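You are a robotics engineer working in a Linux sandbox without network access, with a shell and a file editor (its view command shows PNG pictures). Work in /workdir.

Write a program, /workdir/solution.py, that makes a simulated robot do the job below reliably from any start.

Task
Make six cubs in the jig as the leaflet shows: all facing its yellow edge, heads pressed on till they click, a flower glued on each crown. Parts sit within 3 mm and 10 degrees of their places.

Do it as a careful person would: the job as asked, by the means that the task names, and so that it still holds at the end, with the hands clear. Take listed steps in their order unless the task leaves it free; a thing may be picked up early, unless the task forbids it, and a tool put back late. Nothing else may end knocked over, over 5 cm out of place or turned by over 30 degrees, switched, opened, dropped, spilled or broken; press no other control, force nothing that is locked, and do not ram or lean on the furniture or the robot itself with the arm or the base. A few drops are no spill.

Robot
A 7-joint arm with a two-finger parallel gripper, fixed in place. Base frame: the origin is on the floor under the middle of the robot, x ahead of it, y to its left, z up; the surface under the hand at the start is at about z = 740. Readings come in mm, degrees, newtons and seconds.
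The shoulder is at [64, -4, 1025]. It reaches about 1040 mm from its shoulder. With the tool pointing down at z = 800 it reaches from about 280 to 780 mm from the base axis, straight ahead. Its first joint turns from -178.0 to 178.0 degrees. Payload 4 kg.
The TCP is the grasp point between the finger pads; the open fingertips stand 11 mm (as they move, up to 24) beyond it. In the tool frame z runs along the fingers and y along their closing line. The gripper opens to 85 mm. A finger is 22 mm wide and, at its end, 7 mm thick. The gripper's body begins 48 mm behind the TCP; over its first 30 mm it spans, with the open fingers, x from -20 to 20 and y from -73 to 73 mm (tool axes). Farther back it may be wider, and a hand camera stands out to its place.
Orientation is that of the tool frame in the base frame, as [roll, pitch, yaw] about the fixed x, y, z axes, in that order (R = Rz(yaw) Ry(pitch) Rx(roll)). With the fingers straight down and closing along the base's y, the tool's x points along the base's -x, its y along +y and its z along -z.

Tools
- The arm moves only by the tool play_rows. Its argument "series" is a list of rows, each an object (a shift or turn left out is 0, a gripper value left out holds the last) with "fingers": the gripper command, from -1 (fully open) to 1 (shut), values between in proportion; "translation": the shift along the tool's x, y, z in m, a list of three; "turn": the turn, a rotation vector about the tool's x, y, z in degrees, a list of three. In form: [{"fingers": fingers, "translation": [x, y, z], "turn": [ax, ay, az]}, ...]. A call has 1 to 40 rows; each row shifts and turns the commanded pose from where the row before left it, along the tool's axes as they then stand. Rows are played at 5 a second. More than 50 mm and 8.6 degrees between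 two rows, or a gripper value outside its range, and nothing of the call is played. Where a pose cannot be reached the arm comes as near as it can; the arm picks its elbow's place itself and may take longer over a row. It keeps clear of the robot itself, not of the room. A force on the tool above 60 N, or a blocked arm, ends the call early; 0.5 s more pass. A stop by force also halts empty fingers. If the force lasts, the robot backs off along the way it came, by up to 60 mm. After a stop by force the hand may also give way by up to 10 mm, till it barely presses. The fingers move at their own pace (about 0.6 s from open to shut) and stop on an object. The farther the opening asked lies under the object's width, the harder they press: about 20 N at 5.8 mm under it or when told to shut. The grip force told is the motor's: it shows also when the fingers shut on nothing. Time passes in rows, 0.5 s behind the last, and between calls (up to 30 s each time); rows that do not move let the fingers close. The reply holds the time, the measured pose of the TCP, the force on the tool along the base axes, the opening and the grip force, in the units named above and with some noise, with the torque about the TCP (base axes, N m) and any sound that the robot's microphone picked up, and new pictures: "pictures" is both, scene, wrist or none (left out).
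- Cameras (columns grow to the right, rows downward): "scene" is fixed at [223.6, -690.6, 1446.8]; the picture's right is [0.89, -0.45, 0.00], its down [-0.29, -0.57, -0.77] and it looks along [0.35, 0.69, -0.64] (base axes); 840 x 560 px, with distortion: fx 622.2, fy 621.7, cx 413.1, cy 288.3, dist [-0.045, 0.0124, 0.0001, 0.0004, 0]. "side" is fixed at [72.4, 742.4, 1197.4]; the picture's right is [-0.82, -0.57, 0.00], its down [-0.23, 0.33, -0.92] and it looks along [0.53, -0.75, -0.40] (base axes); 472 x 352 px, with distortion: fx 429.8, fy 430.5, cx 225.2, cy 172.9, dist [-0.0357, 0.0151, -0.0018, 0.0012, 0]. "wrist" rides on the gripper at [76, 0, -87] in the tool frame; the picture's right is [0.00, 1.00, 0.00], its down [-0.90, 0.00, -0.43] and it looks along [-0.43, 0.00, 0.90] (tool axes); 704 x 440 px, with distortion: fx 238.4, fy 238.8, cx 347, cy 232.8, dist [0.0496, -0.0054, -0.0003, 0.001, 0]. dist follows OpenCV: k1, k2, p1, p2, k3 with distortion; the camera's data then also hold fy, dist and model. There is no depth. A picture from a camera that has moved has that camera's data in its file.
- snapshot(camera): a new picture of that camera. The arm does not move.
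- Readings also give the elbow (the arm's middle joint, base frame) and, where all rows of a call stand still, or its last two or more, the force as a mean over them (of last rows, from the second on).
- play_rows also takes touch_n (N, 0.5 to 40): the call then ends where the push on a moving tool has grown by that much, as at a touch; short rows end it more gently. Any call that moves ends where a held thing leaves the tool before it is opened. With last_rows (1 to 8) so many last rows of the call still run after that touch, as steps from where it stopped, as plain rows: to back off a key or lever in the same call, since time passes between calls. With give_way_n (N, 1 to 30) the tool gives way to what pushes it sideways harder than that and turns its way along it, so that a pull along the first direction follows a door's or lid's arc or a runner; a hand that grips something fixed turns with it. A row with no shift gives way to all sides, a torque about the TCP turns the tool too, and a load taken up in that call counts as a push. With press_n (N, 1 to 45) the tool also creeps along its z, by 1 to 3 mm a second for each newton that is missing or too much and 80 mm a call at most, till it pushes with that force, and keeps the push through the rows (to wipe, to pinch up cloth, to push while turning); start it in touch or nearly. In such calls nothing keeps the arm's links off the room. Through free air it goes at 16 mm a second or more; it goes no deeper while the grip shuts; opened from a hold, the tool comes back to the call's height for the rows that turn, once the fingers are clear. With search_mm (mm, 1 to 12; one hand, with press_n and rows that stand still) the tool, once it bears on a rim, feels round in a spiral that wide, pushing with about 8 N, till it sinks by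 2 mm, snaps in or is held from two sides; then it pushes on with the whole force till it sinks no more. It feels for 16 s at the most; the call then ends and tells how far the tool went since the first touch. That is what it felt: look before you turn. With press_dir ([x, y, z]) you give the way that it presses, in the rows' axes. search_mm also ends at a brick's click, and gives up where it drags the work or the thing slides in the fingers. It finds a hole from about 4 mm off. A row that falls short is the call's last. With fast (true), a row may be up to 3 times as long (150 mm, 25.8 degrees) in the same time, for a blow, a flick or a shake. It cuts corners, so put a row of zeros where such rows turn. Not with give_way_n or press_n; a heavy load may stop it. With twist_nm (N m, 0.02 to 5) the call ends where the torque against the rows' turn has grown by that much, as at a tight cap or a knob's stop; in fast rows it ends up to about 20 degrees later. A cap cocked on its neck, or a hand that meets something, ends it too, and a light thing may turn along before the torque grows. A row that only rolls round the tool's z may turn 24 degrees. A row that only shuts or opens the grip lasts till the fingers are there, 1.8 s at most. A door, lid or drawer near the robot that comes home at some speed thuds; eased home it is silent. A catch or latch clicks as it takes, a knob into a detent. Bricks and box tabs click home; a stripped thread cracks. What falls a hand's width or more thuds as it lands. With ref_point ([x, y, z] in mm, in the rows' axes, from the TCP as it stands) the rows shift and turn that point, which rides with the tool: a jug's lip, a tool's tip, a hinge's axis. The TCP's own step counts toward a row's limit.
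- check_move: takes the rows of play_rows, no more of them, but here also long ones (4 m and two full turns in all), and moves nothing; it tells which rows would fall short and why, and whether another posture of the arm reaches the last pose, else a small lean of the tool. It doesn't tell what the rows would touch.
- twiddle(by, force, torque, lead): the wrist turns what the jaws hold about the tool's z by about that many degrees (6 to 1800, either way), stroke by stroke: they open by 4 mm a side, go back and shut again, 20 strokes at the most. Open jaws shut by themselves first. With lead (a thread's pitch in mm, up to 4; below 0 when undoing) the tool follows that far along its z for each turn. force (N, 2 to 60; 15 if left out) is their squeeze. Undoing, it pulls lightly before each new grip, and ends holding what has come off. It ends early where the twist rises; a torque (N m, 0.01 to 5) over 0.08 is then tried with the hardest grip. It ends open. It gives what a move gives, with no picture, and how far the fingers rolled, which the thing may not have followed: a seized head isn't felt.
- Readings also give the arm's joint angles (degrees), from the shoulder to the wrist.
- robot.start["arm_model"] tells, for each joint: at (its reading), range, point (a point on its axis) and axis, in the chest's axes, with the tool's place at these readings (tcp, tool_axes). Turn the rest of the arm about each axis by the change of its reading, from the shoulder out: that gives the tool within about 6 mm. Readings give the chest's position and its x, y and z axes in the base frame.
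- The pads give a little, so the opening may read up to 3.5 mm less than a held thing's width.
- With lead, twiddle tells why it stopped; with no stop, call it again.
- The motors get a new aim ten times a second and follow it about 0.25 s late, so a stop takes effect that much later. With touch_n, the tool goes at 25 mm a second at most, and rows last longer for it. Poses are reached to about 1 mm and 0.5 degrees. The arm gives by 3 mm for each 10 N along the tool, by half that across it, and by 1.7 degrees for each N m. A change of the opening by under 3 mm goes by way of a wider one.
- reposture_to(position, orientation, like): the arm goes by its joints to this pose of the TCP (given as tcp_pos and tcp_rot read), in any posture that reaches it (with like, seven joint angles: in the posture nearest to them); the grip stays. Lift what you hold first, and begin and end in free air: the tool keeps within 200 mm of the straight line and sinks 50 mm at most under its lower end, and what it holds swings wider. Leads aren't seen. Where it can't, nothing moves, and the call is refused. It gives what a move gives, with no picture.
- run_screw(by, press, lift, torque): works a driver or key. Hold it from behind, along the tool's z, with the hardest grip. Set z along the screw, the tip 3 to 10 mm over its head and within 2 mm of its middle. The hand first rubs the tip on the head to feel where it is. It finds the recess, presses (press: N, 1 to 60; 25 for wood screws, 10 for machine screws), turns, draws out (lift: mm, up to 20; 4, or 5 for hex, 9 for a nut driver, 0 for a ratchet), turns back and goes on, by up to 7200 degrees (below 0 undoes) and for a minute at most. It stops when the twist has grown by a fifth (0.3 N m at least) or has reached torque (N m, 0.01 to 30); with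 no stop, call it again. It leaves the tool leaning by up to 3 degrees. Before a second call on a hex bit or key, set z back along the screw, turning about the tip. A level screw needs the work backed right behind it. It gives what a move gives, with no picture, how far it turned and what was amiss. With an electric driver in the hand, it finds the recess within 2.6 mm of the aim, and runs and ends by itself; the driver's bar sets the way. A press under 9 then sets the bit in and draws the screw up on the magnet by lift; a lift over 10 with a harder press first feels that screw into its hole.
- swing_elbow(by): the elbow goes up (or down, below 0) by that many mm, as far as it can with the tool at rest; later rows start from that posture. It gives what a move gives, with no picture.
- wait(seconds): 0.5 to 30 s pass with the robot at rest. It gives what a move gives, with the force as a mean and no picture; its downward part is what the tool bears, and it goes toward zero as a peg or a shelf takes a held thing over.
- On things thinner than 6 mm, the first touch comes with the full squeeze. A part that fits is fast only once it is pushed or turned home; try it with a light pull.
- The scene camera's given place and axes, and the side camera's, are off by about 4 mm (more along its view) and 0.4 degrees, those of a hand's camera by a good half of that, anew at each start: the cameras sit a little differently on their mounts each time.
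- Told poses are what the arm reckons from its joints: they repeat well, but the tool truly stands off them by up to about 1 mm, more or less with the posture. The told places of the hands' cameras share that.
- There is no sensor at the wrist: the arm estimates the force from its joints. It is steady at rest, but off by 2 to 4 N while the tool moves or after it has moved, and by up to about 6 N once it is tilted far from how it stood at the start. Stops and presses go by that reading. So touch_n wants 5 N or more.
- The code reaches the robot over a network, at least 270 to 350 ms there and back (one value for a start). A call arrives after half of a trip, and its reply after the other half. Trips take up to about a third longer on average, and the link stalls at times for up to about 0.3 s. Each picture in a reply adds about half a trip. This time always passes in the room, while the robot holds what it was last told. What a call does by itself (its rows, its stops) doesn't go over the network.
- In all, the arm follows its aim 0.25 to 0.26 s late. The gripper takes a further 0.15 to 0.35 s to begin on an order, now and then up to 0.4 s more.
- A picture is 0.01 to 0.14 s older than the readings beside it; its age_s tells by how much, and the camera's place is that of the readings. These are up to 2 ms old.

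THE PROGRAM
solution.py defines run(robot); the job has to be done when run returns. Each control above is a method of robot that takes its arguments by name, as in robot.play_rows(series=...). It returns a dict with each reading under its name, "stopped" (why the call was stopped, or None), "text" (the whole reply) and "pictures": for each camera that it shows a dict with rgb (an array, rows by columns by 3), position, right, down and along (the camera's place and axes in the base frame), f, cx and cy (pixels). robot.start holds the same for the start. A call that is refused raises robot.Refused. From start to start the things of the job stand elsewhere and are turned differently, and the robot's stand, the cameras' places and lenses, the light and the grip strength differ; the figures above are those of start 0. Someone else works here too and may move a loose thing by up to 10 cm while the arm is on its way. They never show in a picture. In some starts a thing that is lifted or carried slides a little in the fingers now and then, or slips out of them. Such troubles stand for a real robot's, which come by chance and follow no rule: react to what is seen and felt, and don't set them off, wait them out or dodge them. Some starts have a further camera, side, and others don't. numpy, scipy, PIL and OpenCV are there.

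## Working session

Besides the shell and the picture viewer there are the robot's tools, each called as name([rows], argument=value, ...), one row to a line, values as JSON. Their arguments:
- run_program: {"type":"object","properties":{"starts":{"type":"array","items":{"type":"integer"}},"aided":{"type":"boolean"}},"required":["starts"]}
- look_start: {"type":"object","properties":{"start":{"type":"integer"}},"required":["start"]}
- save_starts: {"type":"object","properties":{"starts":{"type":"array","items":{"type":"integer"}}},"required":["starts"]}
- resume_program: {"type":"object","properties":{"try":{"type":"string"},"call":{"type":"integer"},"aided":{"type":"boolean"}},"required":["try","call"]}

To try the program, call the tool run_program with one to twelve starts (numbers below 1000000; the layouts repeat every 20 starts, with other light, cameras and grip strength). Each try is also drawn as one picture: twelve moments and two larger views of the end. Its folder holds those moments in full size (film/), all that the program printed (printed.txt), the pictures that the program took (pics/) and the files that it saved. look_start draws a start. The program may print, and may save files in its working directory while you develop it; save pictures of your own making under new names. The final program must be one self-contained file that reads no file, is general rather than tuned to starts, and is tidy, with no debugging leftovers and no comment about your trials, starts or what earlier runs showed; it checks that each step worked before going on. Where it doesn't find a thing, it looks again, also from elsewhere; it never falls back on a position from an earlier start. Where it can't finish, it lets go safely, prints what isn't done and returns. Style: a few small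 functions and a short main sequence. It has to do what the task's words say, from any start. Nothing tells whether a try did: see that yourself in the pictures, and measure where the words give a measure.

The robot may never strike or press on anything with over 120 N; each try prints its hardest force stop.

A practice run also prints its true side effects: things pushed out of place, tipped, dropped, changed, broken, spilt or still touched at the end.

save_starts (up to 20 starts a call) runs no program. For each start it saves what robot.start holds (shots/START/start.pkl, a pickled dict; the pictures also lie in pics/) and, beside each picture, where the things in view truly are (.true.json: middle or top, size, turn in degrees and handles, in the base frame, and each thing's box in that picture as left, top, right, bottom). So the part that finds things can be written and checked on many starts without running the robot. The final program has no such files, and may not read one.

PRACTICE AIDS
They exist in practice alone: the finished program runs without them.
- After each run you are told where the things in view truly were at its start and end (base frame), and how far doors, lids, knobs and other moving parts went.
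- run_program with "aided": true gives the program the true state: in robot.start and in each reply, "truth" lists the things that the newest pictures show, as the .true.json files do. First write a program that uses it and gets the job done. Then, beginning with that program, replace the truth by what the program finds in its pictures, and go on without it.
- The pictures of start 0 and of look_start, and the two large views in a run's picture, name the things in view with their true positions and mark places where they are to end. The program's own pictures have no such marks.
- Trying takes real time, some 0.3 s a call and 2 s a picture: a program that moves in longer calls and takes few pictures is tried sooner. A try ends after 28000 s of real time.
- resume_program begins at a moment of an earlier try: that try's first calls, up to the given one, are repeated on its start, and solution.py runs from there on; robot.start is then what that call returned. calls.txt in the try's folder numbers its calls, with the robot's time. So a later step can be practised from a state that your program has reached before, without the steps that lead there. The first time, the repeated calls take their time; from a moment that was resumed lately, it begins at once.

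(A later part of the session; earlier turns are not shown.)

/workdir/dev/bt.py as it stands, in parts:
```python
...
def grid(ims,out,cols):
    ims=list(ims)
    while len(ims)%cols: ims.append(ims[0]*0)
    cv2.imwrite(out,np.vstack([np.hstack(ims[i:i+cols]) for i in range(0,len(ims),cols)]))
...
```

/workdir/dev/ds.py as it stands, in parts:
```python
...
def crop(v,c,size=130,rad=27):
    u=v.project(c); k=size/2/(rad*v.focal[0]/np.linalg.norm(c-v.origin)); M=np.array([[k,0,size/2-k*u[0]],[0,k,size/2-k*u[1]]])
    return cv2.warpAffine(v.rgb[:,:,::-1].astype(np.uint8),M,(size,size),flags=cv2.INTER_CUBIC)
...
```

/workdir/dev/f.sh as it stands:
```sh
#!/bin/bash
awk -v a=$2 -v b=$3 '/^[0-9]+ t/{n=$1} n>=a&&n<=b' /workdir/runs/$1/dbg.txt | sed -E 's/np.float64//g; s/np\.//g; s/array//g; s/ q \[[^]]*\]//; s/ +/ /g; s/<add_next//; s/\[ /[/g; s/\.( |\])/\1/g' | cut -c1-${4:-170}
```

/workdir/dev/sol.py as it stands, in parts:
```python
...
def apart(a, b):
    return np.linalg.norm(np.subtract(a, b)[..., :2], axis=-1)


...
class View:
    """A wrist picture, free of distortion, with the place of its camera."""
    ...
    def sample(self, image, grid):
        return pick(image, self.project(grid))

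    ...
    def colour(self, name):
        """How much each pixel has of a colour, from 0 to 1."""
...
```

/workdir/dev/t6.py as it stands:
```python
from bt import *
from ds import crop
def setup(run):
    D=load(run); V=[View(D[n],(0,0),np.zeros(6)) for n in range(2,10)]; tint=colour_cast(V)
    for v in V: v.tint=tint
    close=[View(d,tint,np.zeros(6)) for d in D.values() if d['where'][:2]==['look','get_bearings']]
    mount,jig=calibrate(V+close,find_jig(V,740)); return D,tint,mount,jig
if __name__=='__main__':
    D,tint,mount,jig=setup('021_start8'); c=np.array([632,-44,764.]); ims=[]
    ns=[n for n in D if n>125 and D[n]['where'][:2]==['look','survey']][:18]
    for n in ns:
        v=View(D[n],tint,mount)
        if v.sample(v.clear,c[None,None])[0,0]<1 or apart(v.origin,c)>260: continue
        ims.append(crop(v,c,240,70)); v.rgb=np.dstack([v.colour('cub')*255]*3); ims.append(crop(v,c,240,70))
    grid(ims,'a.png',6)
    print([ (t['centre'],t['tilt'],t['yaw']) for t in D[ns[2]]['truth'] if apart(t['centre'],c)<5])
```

```bash
cd /workdir/dev; ./f.sh 025_start0 463 469 260; grep -h -B3 "SETBACK a place is out" ../runs/025_start{1,3}/dbg.txt | grep -v held | sed -E 's/np.float64//g; s/array//g; s/ +/ /g' | cut -c1-300; ./f.sh 025_start6 166 175 150;  ./f.sh 025_start3 568 572 150; ./f.sh 025_start19 375 380 150
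```

```text
463 t1184 look<look_round<examine n18 [520.6 -312.5 844.6] [-180 10 -130] F [-0 -2 1] w 85.2 0.1 
464 t1191 look<look_round<examine n31 [535.8 -285.6 844.7] [-180 10 70] F [1 -3 -0] w 85.2 0.1 
 fit lying head [527.2 -303.2 754.8] yaw 132.5 lean 178.8 share 0.64 
 LYING head (([527.2, -303.2, 754.8]), 179, (0.64))
 choose_grip [(([526.5, -311 , 770.4]), (-95.5), 36), False_]
465 t1204 look<take<fetch n29 [528.1 -319.9 929.6] [180 25 -29] F [0 -1 1] w 56.5 0.2 {'out of reach, approached as far as the arm can': 'row 16 (row 16: joint 6 at its end (1 is at the shoulder); short by 3.0 mm and 6.0 degrees)'}
 SETBACK a place is out of the arm's reach
465: a place is out of the arm's reach
466 t1206 wait<recover n0 [527.9 -320 929.3] [180 25 -29] F [0 -1 1] w 56.5 0.1 
467 t1207 grip<recover n1 [527.1 -319.5 929.6] [180 25 -29] F [1 -1 1] w 62.5 0.0 
468 t1208 recover n3 [528.1 -319.9 931.4] [180 25 -29] F [0 -1 0] w 62.5 0.2 {'out of reach, approached as far as the arm can': 'row 1 (row 1: joint 6 at its end (1 is at the shoulder); short by 16.0 mm and 0.0 degrees)'}
 SETBACK a place is out of the arm's reach
468: a place is out of the arm's reach
469 t1210 wait<recover n0 [528.1 -319.9 931.4] [180 25 -29] F [0 -1 1] w 62.5 0.0 
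 choose_release [(([417.1, -18.1, 763.6]), (-73.8), 54)]
401 t1154 carry<set_down<fetch n11 [418.8 -19.3 811.7] [180. -43. -82.] F [-4. 0. -1.] w 34.3 23.5 q [175, -53, 133, 120, 73, 81, -175] {'out of reach, approached as far as the arm can': 'row 9 (row 9: joint 1, 7 at its end (1 is at the shoulder); short by 2.0 mm and 6.0 degrees)'}
 SETBACK a place is out of the arm's reach
--
 choose_release [(([417.8, 63.4, 754.6]), (-84.6), 60)]
641 t1888 carry<set_down<fetch n25 [421.4 56.1 812.7] [180. -41. -55.] F [-1. -3. 0.] w 19.6 28.9 q [175, -67, 109, 129, 86, 102, -175] {'out of reach, approached as far as the arm can': 'row 20 (row 20: joint 1, 7 at its end (1 is at the shoulder); short by 3.0 mm and 4.0 degrees)'}
 SETBACK a place is out of the arm's reach
166 t427 look<survey<find n10 [639.6 -226.4 998.9] [-180 -28 -0] F [0 2 -0] w 84.8 0.0 
167 t430 look<survey<find n10 [638.8 -451.5 998.9] [-180 -28 -0] F [-0 -0 1] w 84.8 0.0 
168 t434 look<find_stand<find n10 [615.4 -206.7 970.3] [180 -10 -19] F [-0 0 1] w 84.8 0.0 
 fit find_stand glue [760.6 -228.8 740.2] yaw 0.8 lean 0.0 share 0.32 
169 t439 look<examine<find n11 [545.7 84 910.8] [-180 -10 9] F [-1 -1 0] w 84.8 0.0 
 fit standing body [605.1 104.4 771 ] yaw 35.5 lean 0.0 share 0.30 | true [605.0, 104.0, 772.0] yaw -151 tilt 26 err [1 1 -1] -173
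170 t444 look<examine<find n19 [546.1 -578.1 904.3] [-180 -15 -47] F [-2 1 2] w 84.8 0.1 
 fit standing body [590.6 -622.3 757 ] yaw -80.3 lean 0.0 share 0.20 
171 t447 look<examine<find n5 [522.1 -551.1 909.7] [180 -10 -47] F [-1 -0 0] w 84.8 0.0 
 fit standing body [562.7 -581 757 ] yaw 101.1 lean 0.0 share 0.22 
172 t450 look<survey<find n10 [429.4 -420.8 998.8] [180 -0 -0] F [-1 -0 1] w 84.8 0.1 
173 t453 look<survey<find n11 [430.1 -140.5 999.4] [-180 0 0] F [-1 1 1] w 84.8 0.0 
174 t457 look<survey<find n11 [430.6 139 1000.5] [-180 0 0] F [-1 -0 1] w 84.8 0.0 
175 t460 look<survey<find n11 [431.3 419.2 1001 ] [-180 0 0] F [-1 1 1] w 84.8 0.1 
568 t1608 look<find_stand<find n10 [612.5 -158.7 970.3] [-180 -10 -15] F [0 -2 0] w 85.2 0.0 
 fit find_stand glue [752.8 -174.5 740.1] yaw -2.8 lean 0.0 share 0.35 
569 t1611 look<examine<find n9 [468.9 10.1 910.8] [-180 -10 1] F [-0 -1 2] w 85.2 0.1 
 fit standing flower [528.7 10.1 760 ] yaw 14.6 lean 0.0 share 0.71 | true [529.0, 11.0, 758.0] yaw -95 tilt 180 err [-0.3 -0.9 2 ] -34
 choose_grip [(([517.4, 10.8, 781 ]), (-3.4), 8), False_]
570 t1616 look<take<fetch n7 [510.9 11.9 834.9] [-180 -8 -4] F [0 -3 1] w 30.0 0.0 
 fit take flower [528.7 10 758 ] yaw 14.0 lean 0.0 share 0.56 | true [529.0, 11.0, 758.0] yaw -95 tilt 180 err [-0.3 -1 0 ] -35
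571 t1617 close_in<take<fetch n1 [517.9 11.1 811 ] [-180 -8 -4] F [-2 0 2] w 30.0 0.0 
572 t1620 feel<take<fetch n4 [517.4 11.9 785.2] [-180 -8 -4] F [-0 -2 1] w 30.0 0.0 STOP 
 SETBACK something is in the way round the flower
572: something is in the way round the flower
375 t1045 look<examine<find n10 [461.1 91 909.9] [180 -10 11] F [-2 -0 1] w 85.2 0.0 
 fit standing head [524.2 102.8 769.9] yaw -84.2 lean 0.0 share 0.36 
376 t1050 look<look_round<examine n18 [521.7 87 857.7] [-180 10 -89] F [-1 -1 1] w 85.2 0.0 
377 t1058 look<look_round<examine n32 [516.2 116.8 857.4] [-180 10 111] F [-1 -2 1] w 85.2 0.0 
 fit lying head [525.2 103 771.7] yaw -131.8 lean 54.8 share 0.41 
 LYING head (([525.2, 103 , 771.7]), 55, (0.41))
 choose_grip [(([514 , 101.8, 786.6]), (6.2), 8), False_]
378 t1070 look<take<fetch n20 [506.1 101.7 840.3] [-180 -8 6] F [-2 -2 1] w 56.4 0.0 
 fit take head [525.3 103.3 771.2] yaw -132.8 lean 54.8 share 0.41 
379 t1072 close_in<take<fetch n1 [513.6 102.6 817.3] [-180 -8 5] F [-1 -2 0] w 56.4 0.0 
380 t1073 feel<take<fetch n4 [513 102.6 807.9] [180 -8 6] F [-3 -1 3] w 56.4 0.1 STOP 
 SETBACK something is in the way round the head
380: something is in the way round the head
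```

```bash
cd /workdir/dev; cat > t13.py <<'EOF'
from t6 import *
ims=[]
for run,c,ns in (('025_start6',[605,104,772],range(156,170)),('025_start3',None,range(567,573)),('025_start19',[652,132,756],range(374,380))):
    D,tint,mount,jig=setup(run); k=0
    if c is None: c=[float(x) for x in re.search(r'\[(.*?)\]',[l for l in open(f'../runs/{run}/dbg.txt').read().split('\n572 ')[0].split('\n') if 'fit take' in l][-1])[1].split()]
    c=np.array(c,float)
    for n in ns:
        if n not in D: continue
        v=View(D[n],tint,mount)
        if v.sample(v.clear,c[None,None])[0,0]<1 or apart(v.origin,c)>200 or k>=3: continue
        k+=1; ims.append(crop(v,c,230,60)); v.rgb=np.dstack([v.colour('cub')*255,v.colour('shirt')*255,v.colour('cub')*255]); ims.append(crop(v,c,230,60))
    while len(ims)%6: ims.append(ims[0]*0)
grid(ims,'a.png',6)
EOF
python t13.py
```

```text
(no output)
```

View /workdir/dev/a.png

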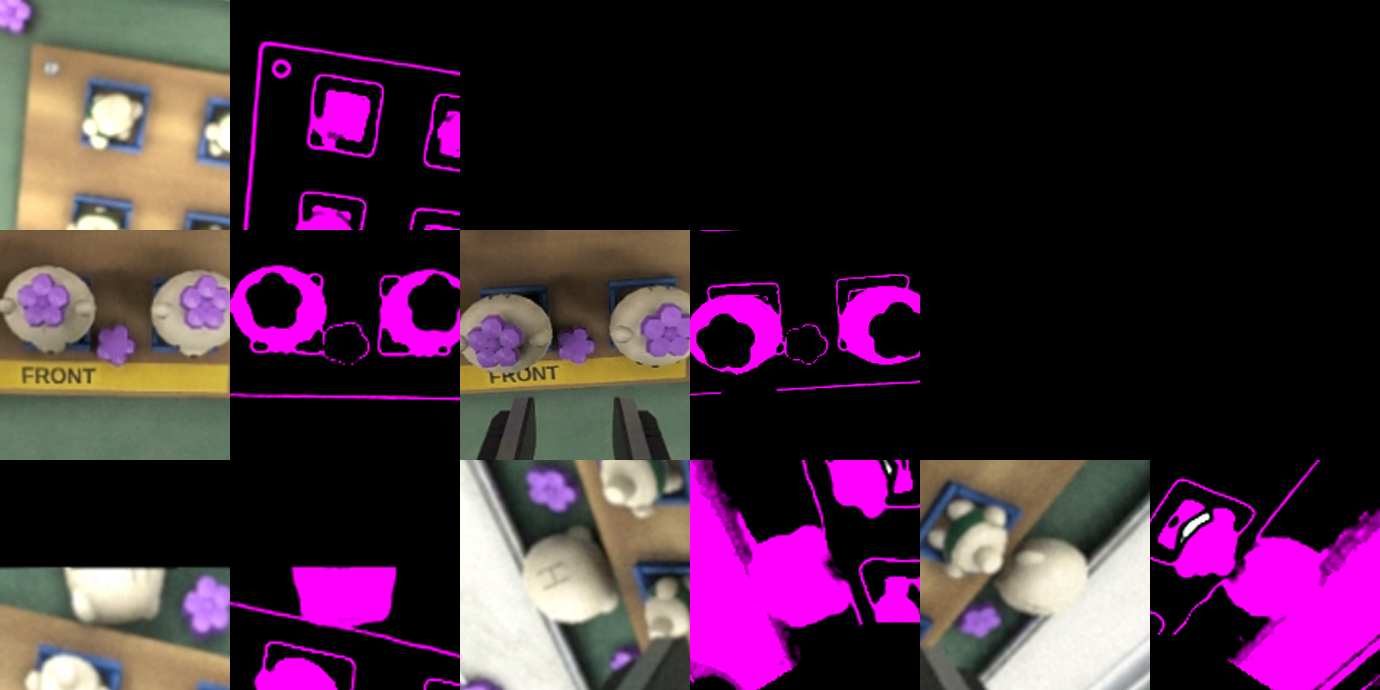

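```bash
cd /workdir/dev; wc -l sol.py; sed -n 1,380p sol.py
```

```text
1065 sol.py
"""Makes six cubs in the jig: the bodies, then the heads, then a glued flower on each crown.

Lengths are in mm and angles in degrees. A part's own frame has x toward its face and z up.
"""
from collections import namedtuple
from contextlib import suppress

import cv2
import numpy as np
from scipy import ndimage
from scipy.optimize import least_squares
from scipy.spatial import cKDTree
from scipy.spatial.transform import Rotation

TABLE = 740.0                       # nominal; a touch refines it
SHOULDER = np.array([60, 0, 1025])
UPPER_ARM, FOREARM, WRIST = 420.8, 314.3, 309.5     # the last from the wrist's middle to the TCP
CAMERA = np.array([76, 0, -87])
TRAVEL = 930                        # TCP height at which the hand clears the glue stand
HOVER = 55                          # the hand looks from this far back before it grips
BOARD, FRAMES = 14, 19.5            # over the table: the jig's board, the middle of its blue frames
POCKETS = np.array([[x, y, 0] for x in (31.1, -31.1) for y in (64, 0, -64)])
NECK, CROWN = 37, 14.4              # from the board up to a head's middle, from there up to its crown
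NOZZLE = np.array([0, 0, -78.4])    # from where the bottle is gripped
HOLD = 16                           # seconds; well over the 6 that the leaflet asks for
FRESH = 30                          # seconds for which a dab is wet enough to go for a flower
TILTS = np.arange(-36, 61)          # what the hand can take on close over the table
UP = np.array([0, 0, 1.0])


class Setback(Exception):
    """A step did not work out; it may be tried again."""


# ---------------------------------------------------------------- geometry

def wrap(angle, period=360):
    return (angle + period / 2) % period - period / 2


def ramp(value, low, high):
    return np.clip((value - low) / (high - low), 0, 1)


def about_z(yaw):
    return Rotation.from_rotvec(np.multiply.outer(yaw, UP), degrees=True)


def pointing(yaw, tilt=0):
    """The tool pointing down with its camera toward yaw, and its fingers swung that way by tilt."""
    return Rotation.from_euler("xyz", np.stack(np.broadcast_arrays(180, -tilt, yaw), axis=-1), degrees=True)


def bearing(place):
    return np.degrees(np.arctan2(place[1], place[0]))


def apart(a, b):
    return np.linalg.norm(np.subtract(a, b)[..., :2], axis=-1)


def off_vertical(direction):
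    return np.degrees(np.arccos(np.clip(direction[..., 2], -1, 1)))


def each_of(*choices):
    """All combinations of the choices, as one flat array for each."""
    return (values.ravel() for values in np.meshgrid(*choices))


def placed(points, places, turns):
    """The same points in each of many poses."""
    return points @ turns.as_matrix().transpose(0, 2, 1) + places[:, None]


def level_grid(centre, reach, step):
    """Points of a level patch round centre; rows run along x, columns along y."""
    x, y = np.meshgrid(*[np.arange(-r, r + step / 2, step) for r in np.broadcast_to(reach, 2)], indexing="ij")
    return np.dstack([x, y, 0 * x]) + centre


class Pose(namedtuple("Pose", "place turn")):
    def apply(self, points):
        return self.turn.apply(points) + self.place

    def __mul__(self, other):
        return Pose(self.apply(other.place), self.turn * other.turn)

    def inverse(self):
        return Pose(-self.turn.inv().apply(self.place), self.turn.inv())

    def nudged(self, by):
        return Pose(self.place + by[:3], Rotation.from_rotvec(by[3:], degrees=True) * self.turn)

    def raised(self, by):
        return Pose(self.place + by * UP, self.turn)

    def backed(self, by):
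        return Pose(self.apply(-by * UP), self.turn)

    @property
    def yaw(self):
        return bearing(self.turn.apply([1, 0, 0]))

    @property
    def lean(self):
        return off_vertical(self.turn.apply(UP))


# ---------------------------------------------------------------- shapes: lists of convex pieces with their colours

def lump(centre, radii, roundness=1.0):
    """Points on an ellipsoid; with less roundness it tends to an upright cylinder."""
    around, up = np.radians(np.mgrid[0:360:15, -84:85:14]).reshape(2, -1)
    ring, height = np.cos(up) ** roundness, np.sign(up) * abs(np.sin(up)) ** roundness
    return np.c_[ring * np.cos(around), ring * np.sin(around), height] * radii + centre


def pair(centre, radii):
    return [(lump(np.multiply(centre, [1, side, 1]), radii), "cream") for side in (1, -1)]


def box(centre, half):
    return np.mgrid[-1:2:2, -1:2:2, -1:2:2].reshape(3, -1).T * half + centre


def rings(*levels):
    """Points on a stack of level ellipses, each given by its height and two radii."""
    return np.vstack([lump([0, 0, z], [x, y, 0], 0) for z, x, y in levels])


# marks: colours seen from above, each with the radius that it fills and the one that it stays within;
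# rise: height of the part's middle; opening: of the fingers round it; tips: their height over its middle;
# width: what they then read.
Kind = namedtuple("Kind", "name marks symmetry rise opening tips width shape")
Part = namedtuple("Part", "kind pose view share")
BODY = Kind("body", [("shirt", 4, 14), ("cub", 8, 16)], 360, 15, 24, 7.5, 8.8, [
    (lump([0, 0, -6], [9.3, 12.3, 8.3], 0.7), "green"), (lump([0, 0, 1.7], [9.4, 11.6, 3.2], 0.6), "cream"),
    (lump([0, 0, 10.5], 4.5, 0.3), "cream"), (lump([-9.2, 0, -10.2], 2.8), "cream"),
    *pair([1.3, 12.6, -1], [3.9, 3.7, 5.6]), *pair([8.3, 7.1, -11.6], [4.7, 4.1, 3.4])])
HEAD = Kind("head", [("cub", 15, 23)], 360, 14, 51, -8, 34.8, [
    (lump([0, 0, -0.7], [16.4, 19.9, 15.8], 0.9), "cream"), (lump([14.7, 0, -4.2], [3.6, 6.9, 4.6]), "cream"),
    *pair([0, 16.6, 9.1], [3, 3.6, 4.6])])
FLOWER = Kind("flower", [("purple", 7, 12)], 72, 4, 30, -4, 19.5, [(lump([0, 0, -1], [5, 5, 2]), "purple")] + [
    (lump(about_z(yaw).apply([-5.7, 0, 0]), [4.3, 4.3, 2.6], 0.3), "purple") for yaw in range(0, 360, 72)])
SHIRT, HIPS = rings((-11.3, 8.8, 11.6), (-5, 9.5, 12.4), (1.5, 9, 11.4)), rings((-15, 7.6, 10.2), (-11.5, 8.7, 11.5))
TOPPLED = {"body": BODY._replace(opening=48, tips=-7, width=17, shape=[(SHIRT, "green"), (HIPS, "cream")] + BODY.shape[1:]),
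           "head": HEAD._replace(opening=56, tips=-10, width=28, shape=HEAD.shape + [(rings((-14, 5, 6.5)), "dark")]),
           "flower": FLOWER._replace(opening=32, width=6)}
BOTTLE = Kind("bottle", [], 360, 103, 60, -10, 36, [
    (rings((18, 7.9, 15.2), (14, 9.7, 16.7), (-8, 11.5, 19.2), (-25, 10.2, 18), (-37, 8.4, 12.8), (-47, 5.7, 6.7)), "grey"),
    (rings((-47, 6.5, 6.5), (-55, 6.5, 6.5)), "grey"), (rings((-56, 3.6, 3.6), (NOZZLE[2], 1, 1)), "grey"),
    (box([-10, 0, 4.5], [0, 10.5, 3]), "red"), (lump([-10, 0, -12], [0, 8.6, 6.4]), "red")])
STAND = [(box([0, 0, 6.2], [30.7, 41.5, 6.2]), "dark"), (box([-24, 0, 12.5], [5.6, 17, 0]), "white"),
         (box([0, 0, 71.5], [14.6, 22.9, 14.3]), "cream"), (box([0, 0, 40], [14.7, 23.8, 29]), "dark"),
         (rings((121, 7.9, 15.2), (117, 9.7, 16.7), (95, 11.5, 19.2), (86, 10, 18)), "grey")]


def surface(kind):
    return np.vstack([points for points, _ in kind.shape])


def fingertip(width):
    """How far the fingertips stand beyond the TCP."""
    return np.interp(width, [0, 35, 60, 85], [24, 23.5, 19, 11])


# ---------------------------------------------------------------- pictures

class View:
    """A wrist picture, free of distortion, with the place of its camera."""

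    def __init__(self, reply, tint, mount):
        picture = reply["pictures"]["wrist"]
        self.focal = np.array([picture["f"], picture["fy"]])
        self.middle = np.array([picture["cx"], picture["cy"]])
        lens = np.vstack([np.c_[np.diag(self.focal), self.middle], UP])
        self.rgb = cv2.undistort(picture["rgb"], lens, np.array(picture["dist"])).astype(np.float32)
        axes = np.column_stack([picture[name] for name in ("right", "down", "along")])
        self.told = Pose(np.array(picture["position"]), Rotation.from_matrix(axes))
        self.tint = tint
        self.set_mount(mount)
        self.clear = (self.past_the_gripper(reply) & self.rgb.any(axis=2)).astype(np.float32)

    def set_mount(self, mount):
        """Correct the told place by how the camera is shifted and turned on its mount."""
        self.origin = self.told.apply(mount[:3])
        self.axes = (self.told.turn * Rotation.from_rotvec(mount[3:], degrees=True)).as_matrix()

    def past_the_gripper(self, reply):
        tool = Rotation.from_euler("xyz", reply["tcp_rot"], degrees=True).as_matrix()
        flat = (np.dstack(np.meshgrid(*map(np.arange, self.rgb.shape[1::-1]))) - self.middle) / self.focal
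        rays = np.dstack([flat, np.ones(flat.shape[:2])]) @ (self.axes.T @ tool)
        eye = (self.origin - reply["tcp_pos"]) @ tool
        near, far = (eye + rays * (x - eye[0]) / np.minimum(rays[..., :1], -1e-3) for x in (12, -12))
        back, gap = fingertip(reply["width"]) + 1.5 - near[..., 2], reply["width"] / 2 - 1
        finger = (back > 0) & (abs(far[..., 1]) > gap) & (abs(near[..., 1]) < gap + 14 + 0.45 * back)
        return ~finger & (near[..., 2] > -40)

    def project(self, points):
        seen = (points - self.origin) @ self.axes
        return seen[..., :2] / np.maximum(seen[..., 2:], 1) * self.focal + self.middle

    def sample(self, image, grid):
        return pick(image, self.project(grid))

    def chroma(self):
        """Redness and blueness against green, less the camera's colour cast."""
        red, green, blue = np.log(cv2.GaussianBlur(self.rgb, (0, 0), 0.6) + 4).transpose(2, 0, 1)
        return red - green - self.tint[0], blue - green - self.tint[1]

    def colour(self, name):
        """How much each pixel has of a colour, from 0 to 1."""
        red, blue = self.chroma()
        burnt = ramp(self.rgb[..., 1], 235, 253)
        if name == "cub":
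            warm = np.maximum(ramp(red - blue, 0.04, 0.11), ramp(self.rgb[..., 0], 220, 232))
            fur = warm * ramp(red, 0.08 * burnt - 0.13, -0.02) * ramp(red - blue, 0.42, 0.3) * ramp(blue, 0.15, 0.05)
            share = np.maximum(fur, self.colour("shirt"))
        elif name == "shirt":
            share = ramp(red, -0.4, -0.55) * ramp(blue, -0.1, -0.2)
        elif name == "green":
            share = ramp(red - 0.06 * burnt, -0.07, -0.12) * ramp(blue, -0.03, -0.08) * ramp(red, -0.5, -0.4)
        elif name == "purple":
            share = ramp(blue, 0.1, 0.4) * ramp(red, 0, 0.1)
        elif name == "blue":
            share = ramp(blue - red, 0, 0.6) * ramp(blue, 0, 0.15)
        elif name == "yellow":
            share = ramp(blue, -0.45, -0.6)
        else:
            usual = np.median(self.rgb[..., 1][self.clear > 0])
            share = ramp(self.rgb[..., 1] / usual, 0.8, 0.65) * ramp(abs(red) + abs(blue), 0.3, 0.2)
        return (share * self.clear).astype(np.float32)


def pick(image, pixels):
    return cv2.remap(image, pixels.astype(np.float32), None, cv2.INTER_LINEAR)


def colour_cast(views):
    """The camera's colour cast, from the green of the table."""
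    grid = level_grid([600, 0, TABLE], (200, 400), 4)
    chroma = np.vstack([view.sample(np.dstack(view.chroma()), grid)[view.sample(view.clear, grid) == 1] for view in views])
    mat = abs(chroma - np.median(chroma, axis=0)).max(axis=1) < 0.08
    return np.median(chroma[mat], axis=0) + [0.215, 0.17]


def seen_anywhere(views, colour, grid):
    return np.max([view.sample(view.colour(colour), grid) for view in views], axis=0)


def seen_on_average(views, colour, grid):
    shares = sum(view.sample(view.colour(colour), grid) for view in views)
    return shares / (sum(view.sample(view.clear, grid) for view in views) + 0.01)


def ring_mean(image, inner, outer):
    radius = np.hypot(*np.mgrid[-int(outer):int(outer) + 1, -int(outer):int(outer) + 1])
    ring = ((inner <= radius) & (radius <= outer)).astype(np.float32)
    return cv2.filter2D(image, -1, ring / ring.sum())


def patches(views, marks, grid):
    """Where on a 2 mm grid the views agree on a round patch like one of the marks, the plainest first."""
    score = 0
    for colour, core, span in marks:
        total = weight = 0
        for view in views:
            share, clear = view.sample(view.colour(colour), grid), view.sample(view.clear, grid)
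            steep = (view.origin[2] - grid[..., 2]) / np.linalg.norm(grid - view.origin, axis=2)
            trust = ramp(ring_mean(clear, 0, core / 2 + 2), 0.8, 1) * steep ** 3
            total += trust * (ring_mean(share, core / 6, core / 2) - 1.5 * ring_mean(share, span / 2, span / 2 + 2))
            weight += trust
        score = np.maximum(score, total / (weight + 0.01))
    peaks = (score == ndimage.maximum_filter(score, span | 1)) & (score > 0.3)
    return list(grid[peaks][np.argsort(-score[peaks])])


def outline(shape, pose, view):
    """The visible edge of a shape: points in the shape's own frame, and their outward normals in the picture."""
    flat = [view.project(pose.apply(points)).astype(np.float32) for points, _ in shape]
    hulls = [cv2.convexHull(pixels, returnPoints=False).ravel() for pixels in flat]
    depth = [np.linalg.norm(pose.apply(points.mean(axis=0)) - view.origin) for points, _ in shape]
    edge = []
    for i, (points, colour) in enumerate(shape):
        ring = np.r_[hulls[i], hulls[i][0]]
        length = np.r_[0, np.cumsum(np.linalg.norm(np.diff(flat[i][ring], axis=0), axis=1))]
        marks = np.linspace(0, length[-1], int(np.clip(length[-1] / 1.5, 8, 200)), endpoint=False)
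        rim = np.column_stack([np.interp(marks, length, column) for column in np.c_[points, flat[i]][ring].T])
        normals = (np.roll(rim[:, 3:], -1, axis=0) - np.roll(rim[:, 3:], 1, axis=0)) @ [[0, -1], [1, 0]]
        normals /= np.linalg.norm(normals, axis=1, keepdims=True) + 1e-9
        seen = np.ones(len(rim), bool)
        for j, (_, other) in enumerate(shape):
            if j != i and (other == colour or depth[j] < depth[i]):
                hull = flat[j][hulls[j]]
                seen &= [cv2.pointPolygonTest(hull, spot, False) < 0 for spot in rim[:, 3:] + normals]
        edge.append(np.c_[rim[:, :3], normals][seen])
    return np.hsplit(np.vstack(edge), [3])


def nearest_edges(view, pixels, normals, reach):
    """For each outline point: how far along its normal the colour changes most, and how plainly (0 to 1)."""
    steps = np.linspace(-reach, reach, 41)
    spots = pixels + np.multiply.outer(steps, normals)
    change = pick(view.rgb, spots - 0.8 * normals) - pick(view.rgb, spots + 0.8 * normals)
    size = np.square(change @ [[1, 0, 0], [-1, -0.7, 0.3], [0, 0.7, 0]]).sum(axis=-1)
    profile = np.log1p(size / 40) * pick(view.clear, spots + 2 * normals)
    return steps[profile.argmax(axis=0)], ramp(profile.max(axis=0), 0.5, 1.8)


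def fit(shape, views, start, doubt, reaches=(5, 3.5, 2.5, 2, 1.5), axes=np.eye(3)):
    """Move a shape till its outline lies on the pictures' edges; doubt is how far off it may be along and about the axes.

    Gives the pose, and the share of the outline that lies on an edge (its harmonic mean over the views)."""
    shift, prior = np.zeros(6), np.kron(np.eye(2), axes) / np.square(doubt) @ np.kron(np.eye(2), axes.T)
    for reach in reaches:
        pose, rows, in_sight = start.nudged(shift), [], []
        for view in views:
            points, normals = outline(shape, pose, view)
            pixels = view.project(pose.apply(points))
            moved = [view.project(start.nudged(shift + axis).apply(points)) - pixels for axis in np.eye(6) / 100]
            rows.append(np.column_stack([*(moved * normals).sum(axis=2) * 100, *nearest_edges(view, pixels, normals, reach)]))
            in_sight.append(max(pick(view.clear, (pixels + 2 * normals)[None]).sum(), len(pixels) / 3))
        table, step = np.vstack(rows), np.zeros(6)
        slopes, gaps, plain = table[:, :6], table[:, 6], table[:, 7]
        for width in (reach, reach / 2, reach / 3):
            weights = plain / (1 + ((gaps - slopes @ step) / width) ** 2) ** 2
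            step = np.linalg.solve(slopes.T * weights @ slopes + prior, slopes.T @ (weights * gaps) - prior @ shift)
        shift += step
    on_edges = np.add.reduceat(weights, np.cumsum([0] + [len(row) for row in rows[:-1]]))
    return start.nudged(shift), 1 / np.mean(in_sight / (on_edges + 0.01))


def best_fit(shape, views, starts, doubt, **options):
    return max((fit(shape, views, start, doubt, **options) for start in starts), key=lambda result: result[1])


def mottle(view, pose, height, radius):
    """How unevenly bright a disc across a part's axis is, in per cent."""
    disc = level_grid([0, 0, height], radius, 0.5)
    disc = disc[apart(disc, 0) <= radius]
    light = np.log(view.sample(cv2.GaussianBlur(view.rgb.mean(axis=2), (0, 0), 0.5), pose.apply(disc)[None])[0] + 4)
    return 100 * np.std(light - disc @ np.linalg.lstsq(disc, light, rcond=None)[0])


def standing(kind, place, view):
    """The part that stands upright at a place, or None. Turned over, a head shows its socket and a flower is plain."""
    starts = [Pose(place, about_z(yaw)) for yaw in range(0, kind.symmetry, 24)]
    pose, share = best_fit(kind.shape, [view], starts, [5, 5, 0.3, 0.01, 0.01, 20], reaches=(8, 5, 3.5, 2.5, 2, 1.5))
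    if kind is HEAD:
        upright = share > 0.57 and mottle(view, pose, CROWN, 10) < 10
    else:
        upright = share > 0.44 and (kind is BODY or mottle(view, pose, 2, 5.5) > 1.9)
    return Part(kind, pose, view, share) if upright else None


def lying(kind, foot, views):
    """The part that rests on a spot in whatever way, or None."""
    rests = [(0, 0), (0, 180)] + [(side, lean) for side in range(0, 360, 90) for lean in (75, 110, 140)]
    turns = [Rotation.from_euler("zyz", [*rest, yaw], degrees=True) for rest in rests for yaw in range(0, 360, 24)]
    starts = [Pose(foot - turn.apply(surface(kind))[:, 2].min() * UP, turn) for turn in turns]
    pose, share = best_fit(TOPPLED[kind.name].shape, views, starts, [4, 4, 3, 12, 12, 20], reaches=(9, 6, 4, 2.5, 1.5))
    if kind is FLOWER:
        facing = [pose.turn.apply(UP) @ (view.origin - pose.place) / np.linalg.norm(view.origin - pose.place) for view in views[1:]]
        best = np.argmax(np.abs(facing))
        if (mottle(views[1 + best], pose, 2 * np.sign(facing[best]), 5) > 3.2) != (facing[best] > 0):
            pose = Pose(pose.place, pose.turn * pointing(0))
    if share < 0.2:
        return None
    if pose.lean < 10:
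        return Part(kind, Pose(pose.place, about_z(pose.yaw)), views[0], share)
    return Part(TOPPLED[kind.name], pose, views[0], share)


def find_jig(views, table):
    """The middle of the six blue frames, turned so that x points to the yellow edge; None if they are not seen."""
    grid, patch = level_grid([600, 0, table + FRAMES], (350, 500), 2), level_grid([0, 0, 0], 110, 2)
    blue, best, jig = seen_anywhere(views, "blue", grid), 0.3, None
    for yaw in range(-88, 92, 4):
        spots = patch @ about_z(yaw).as_matrix()
```

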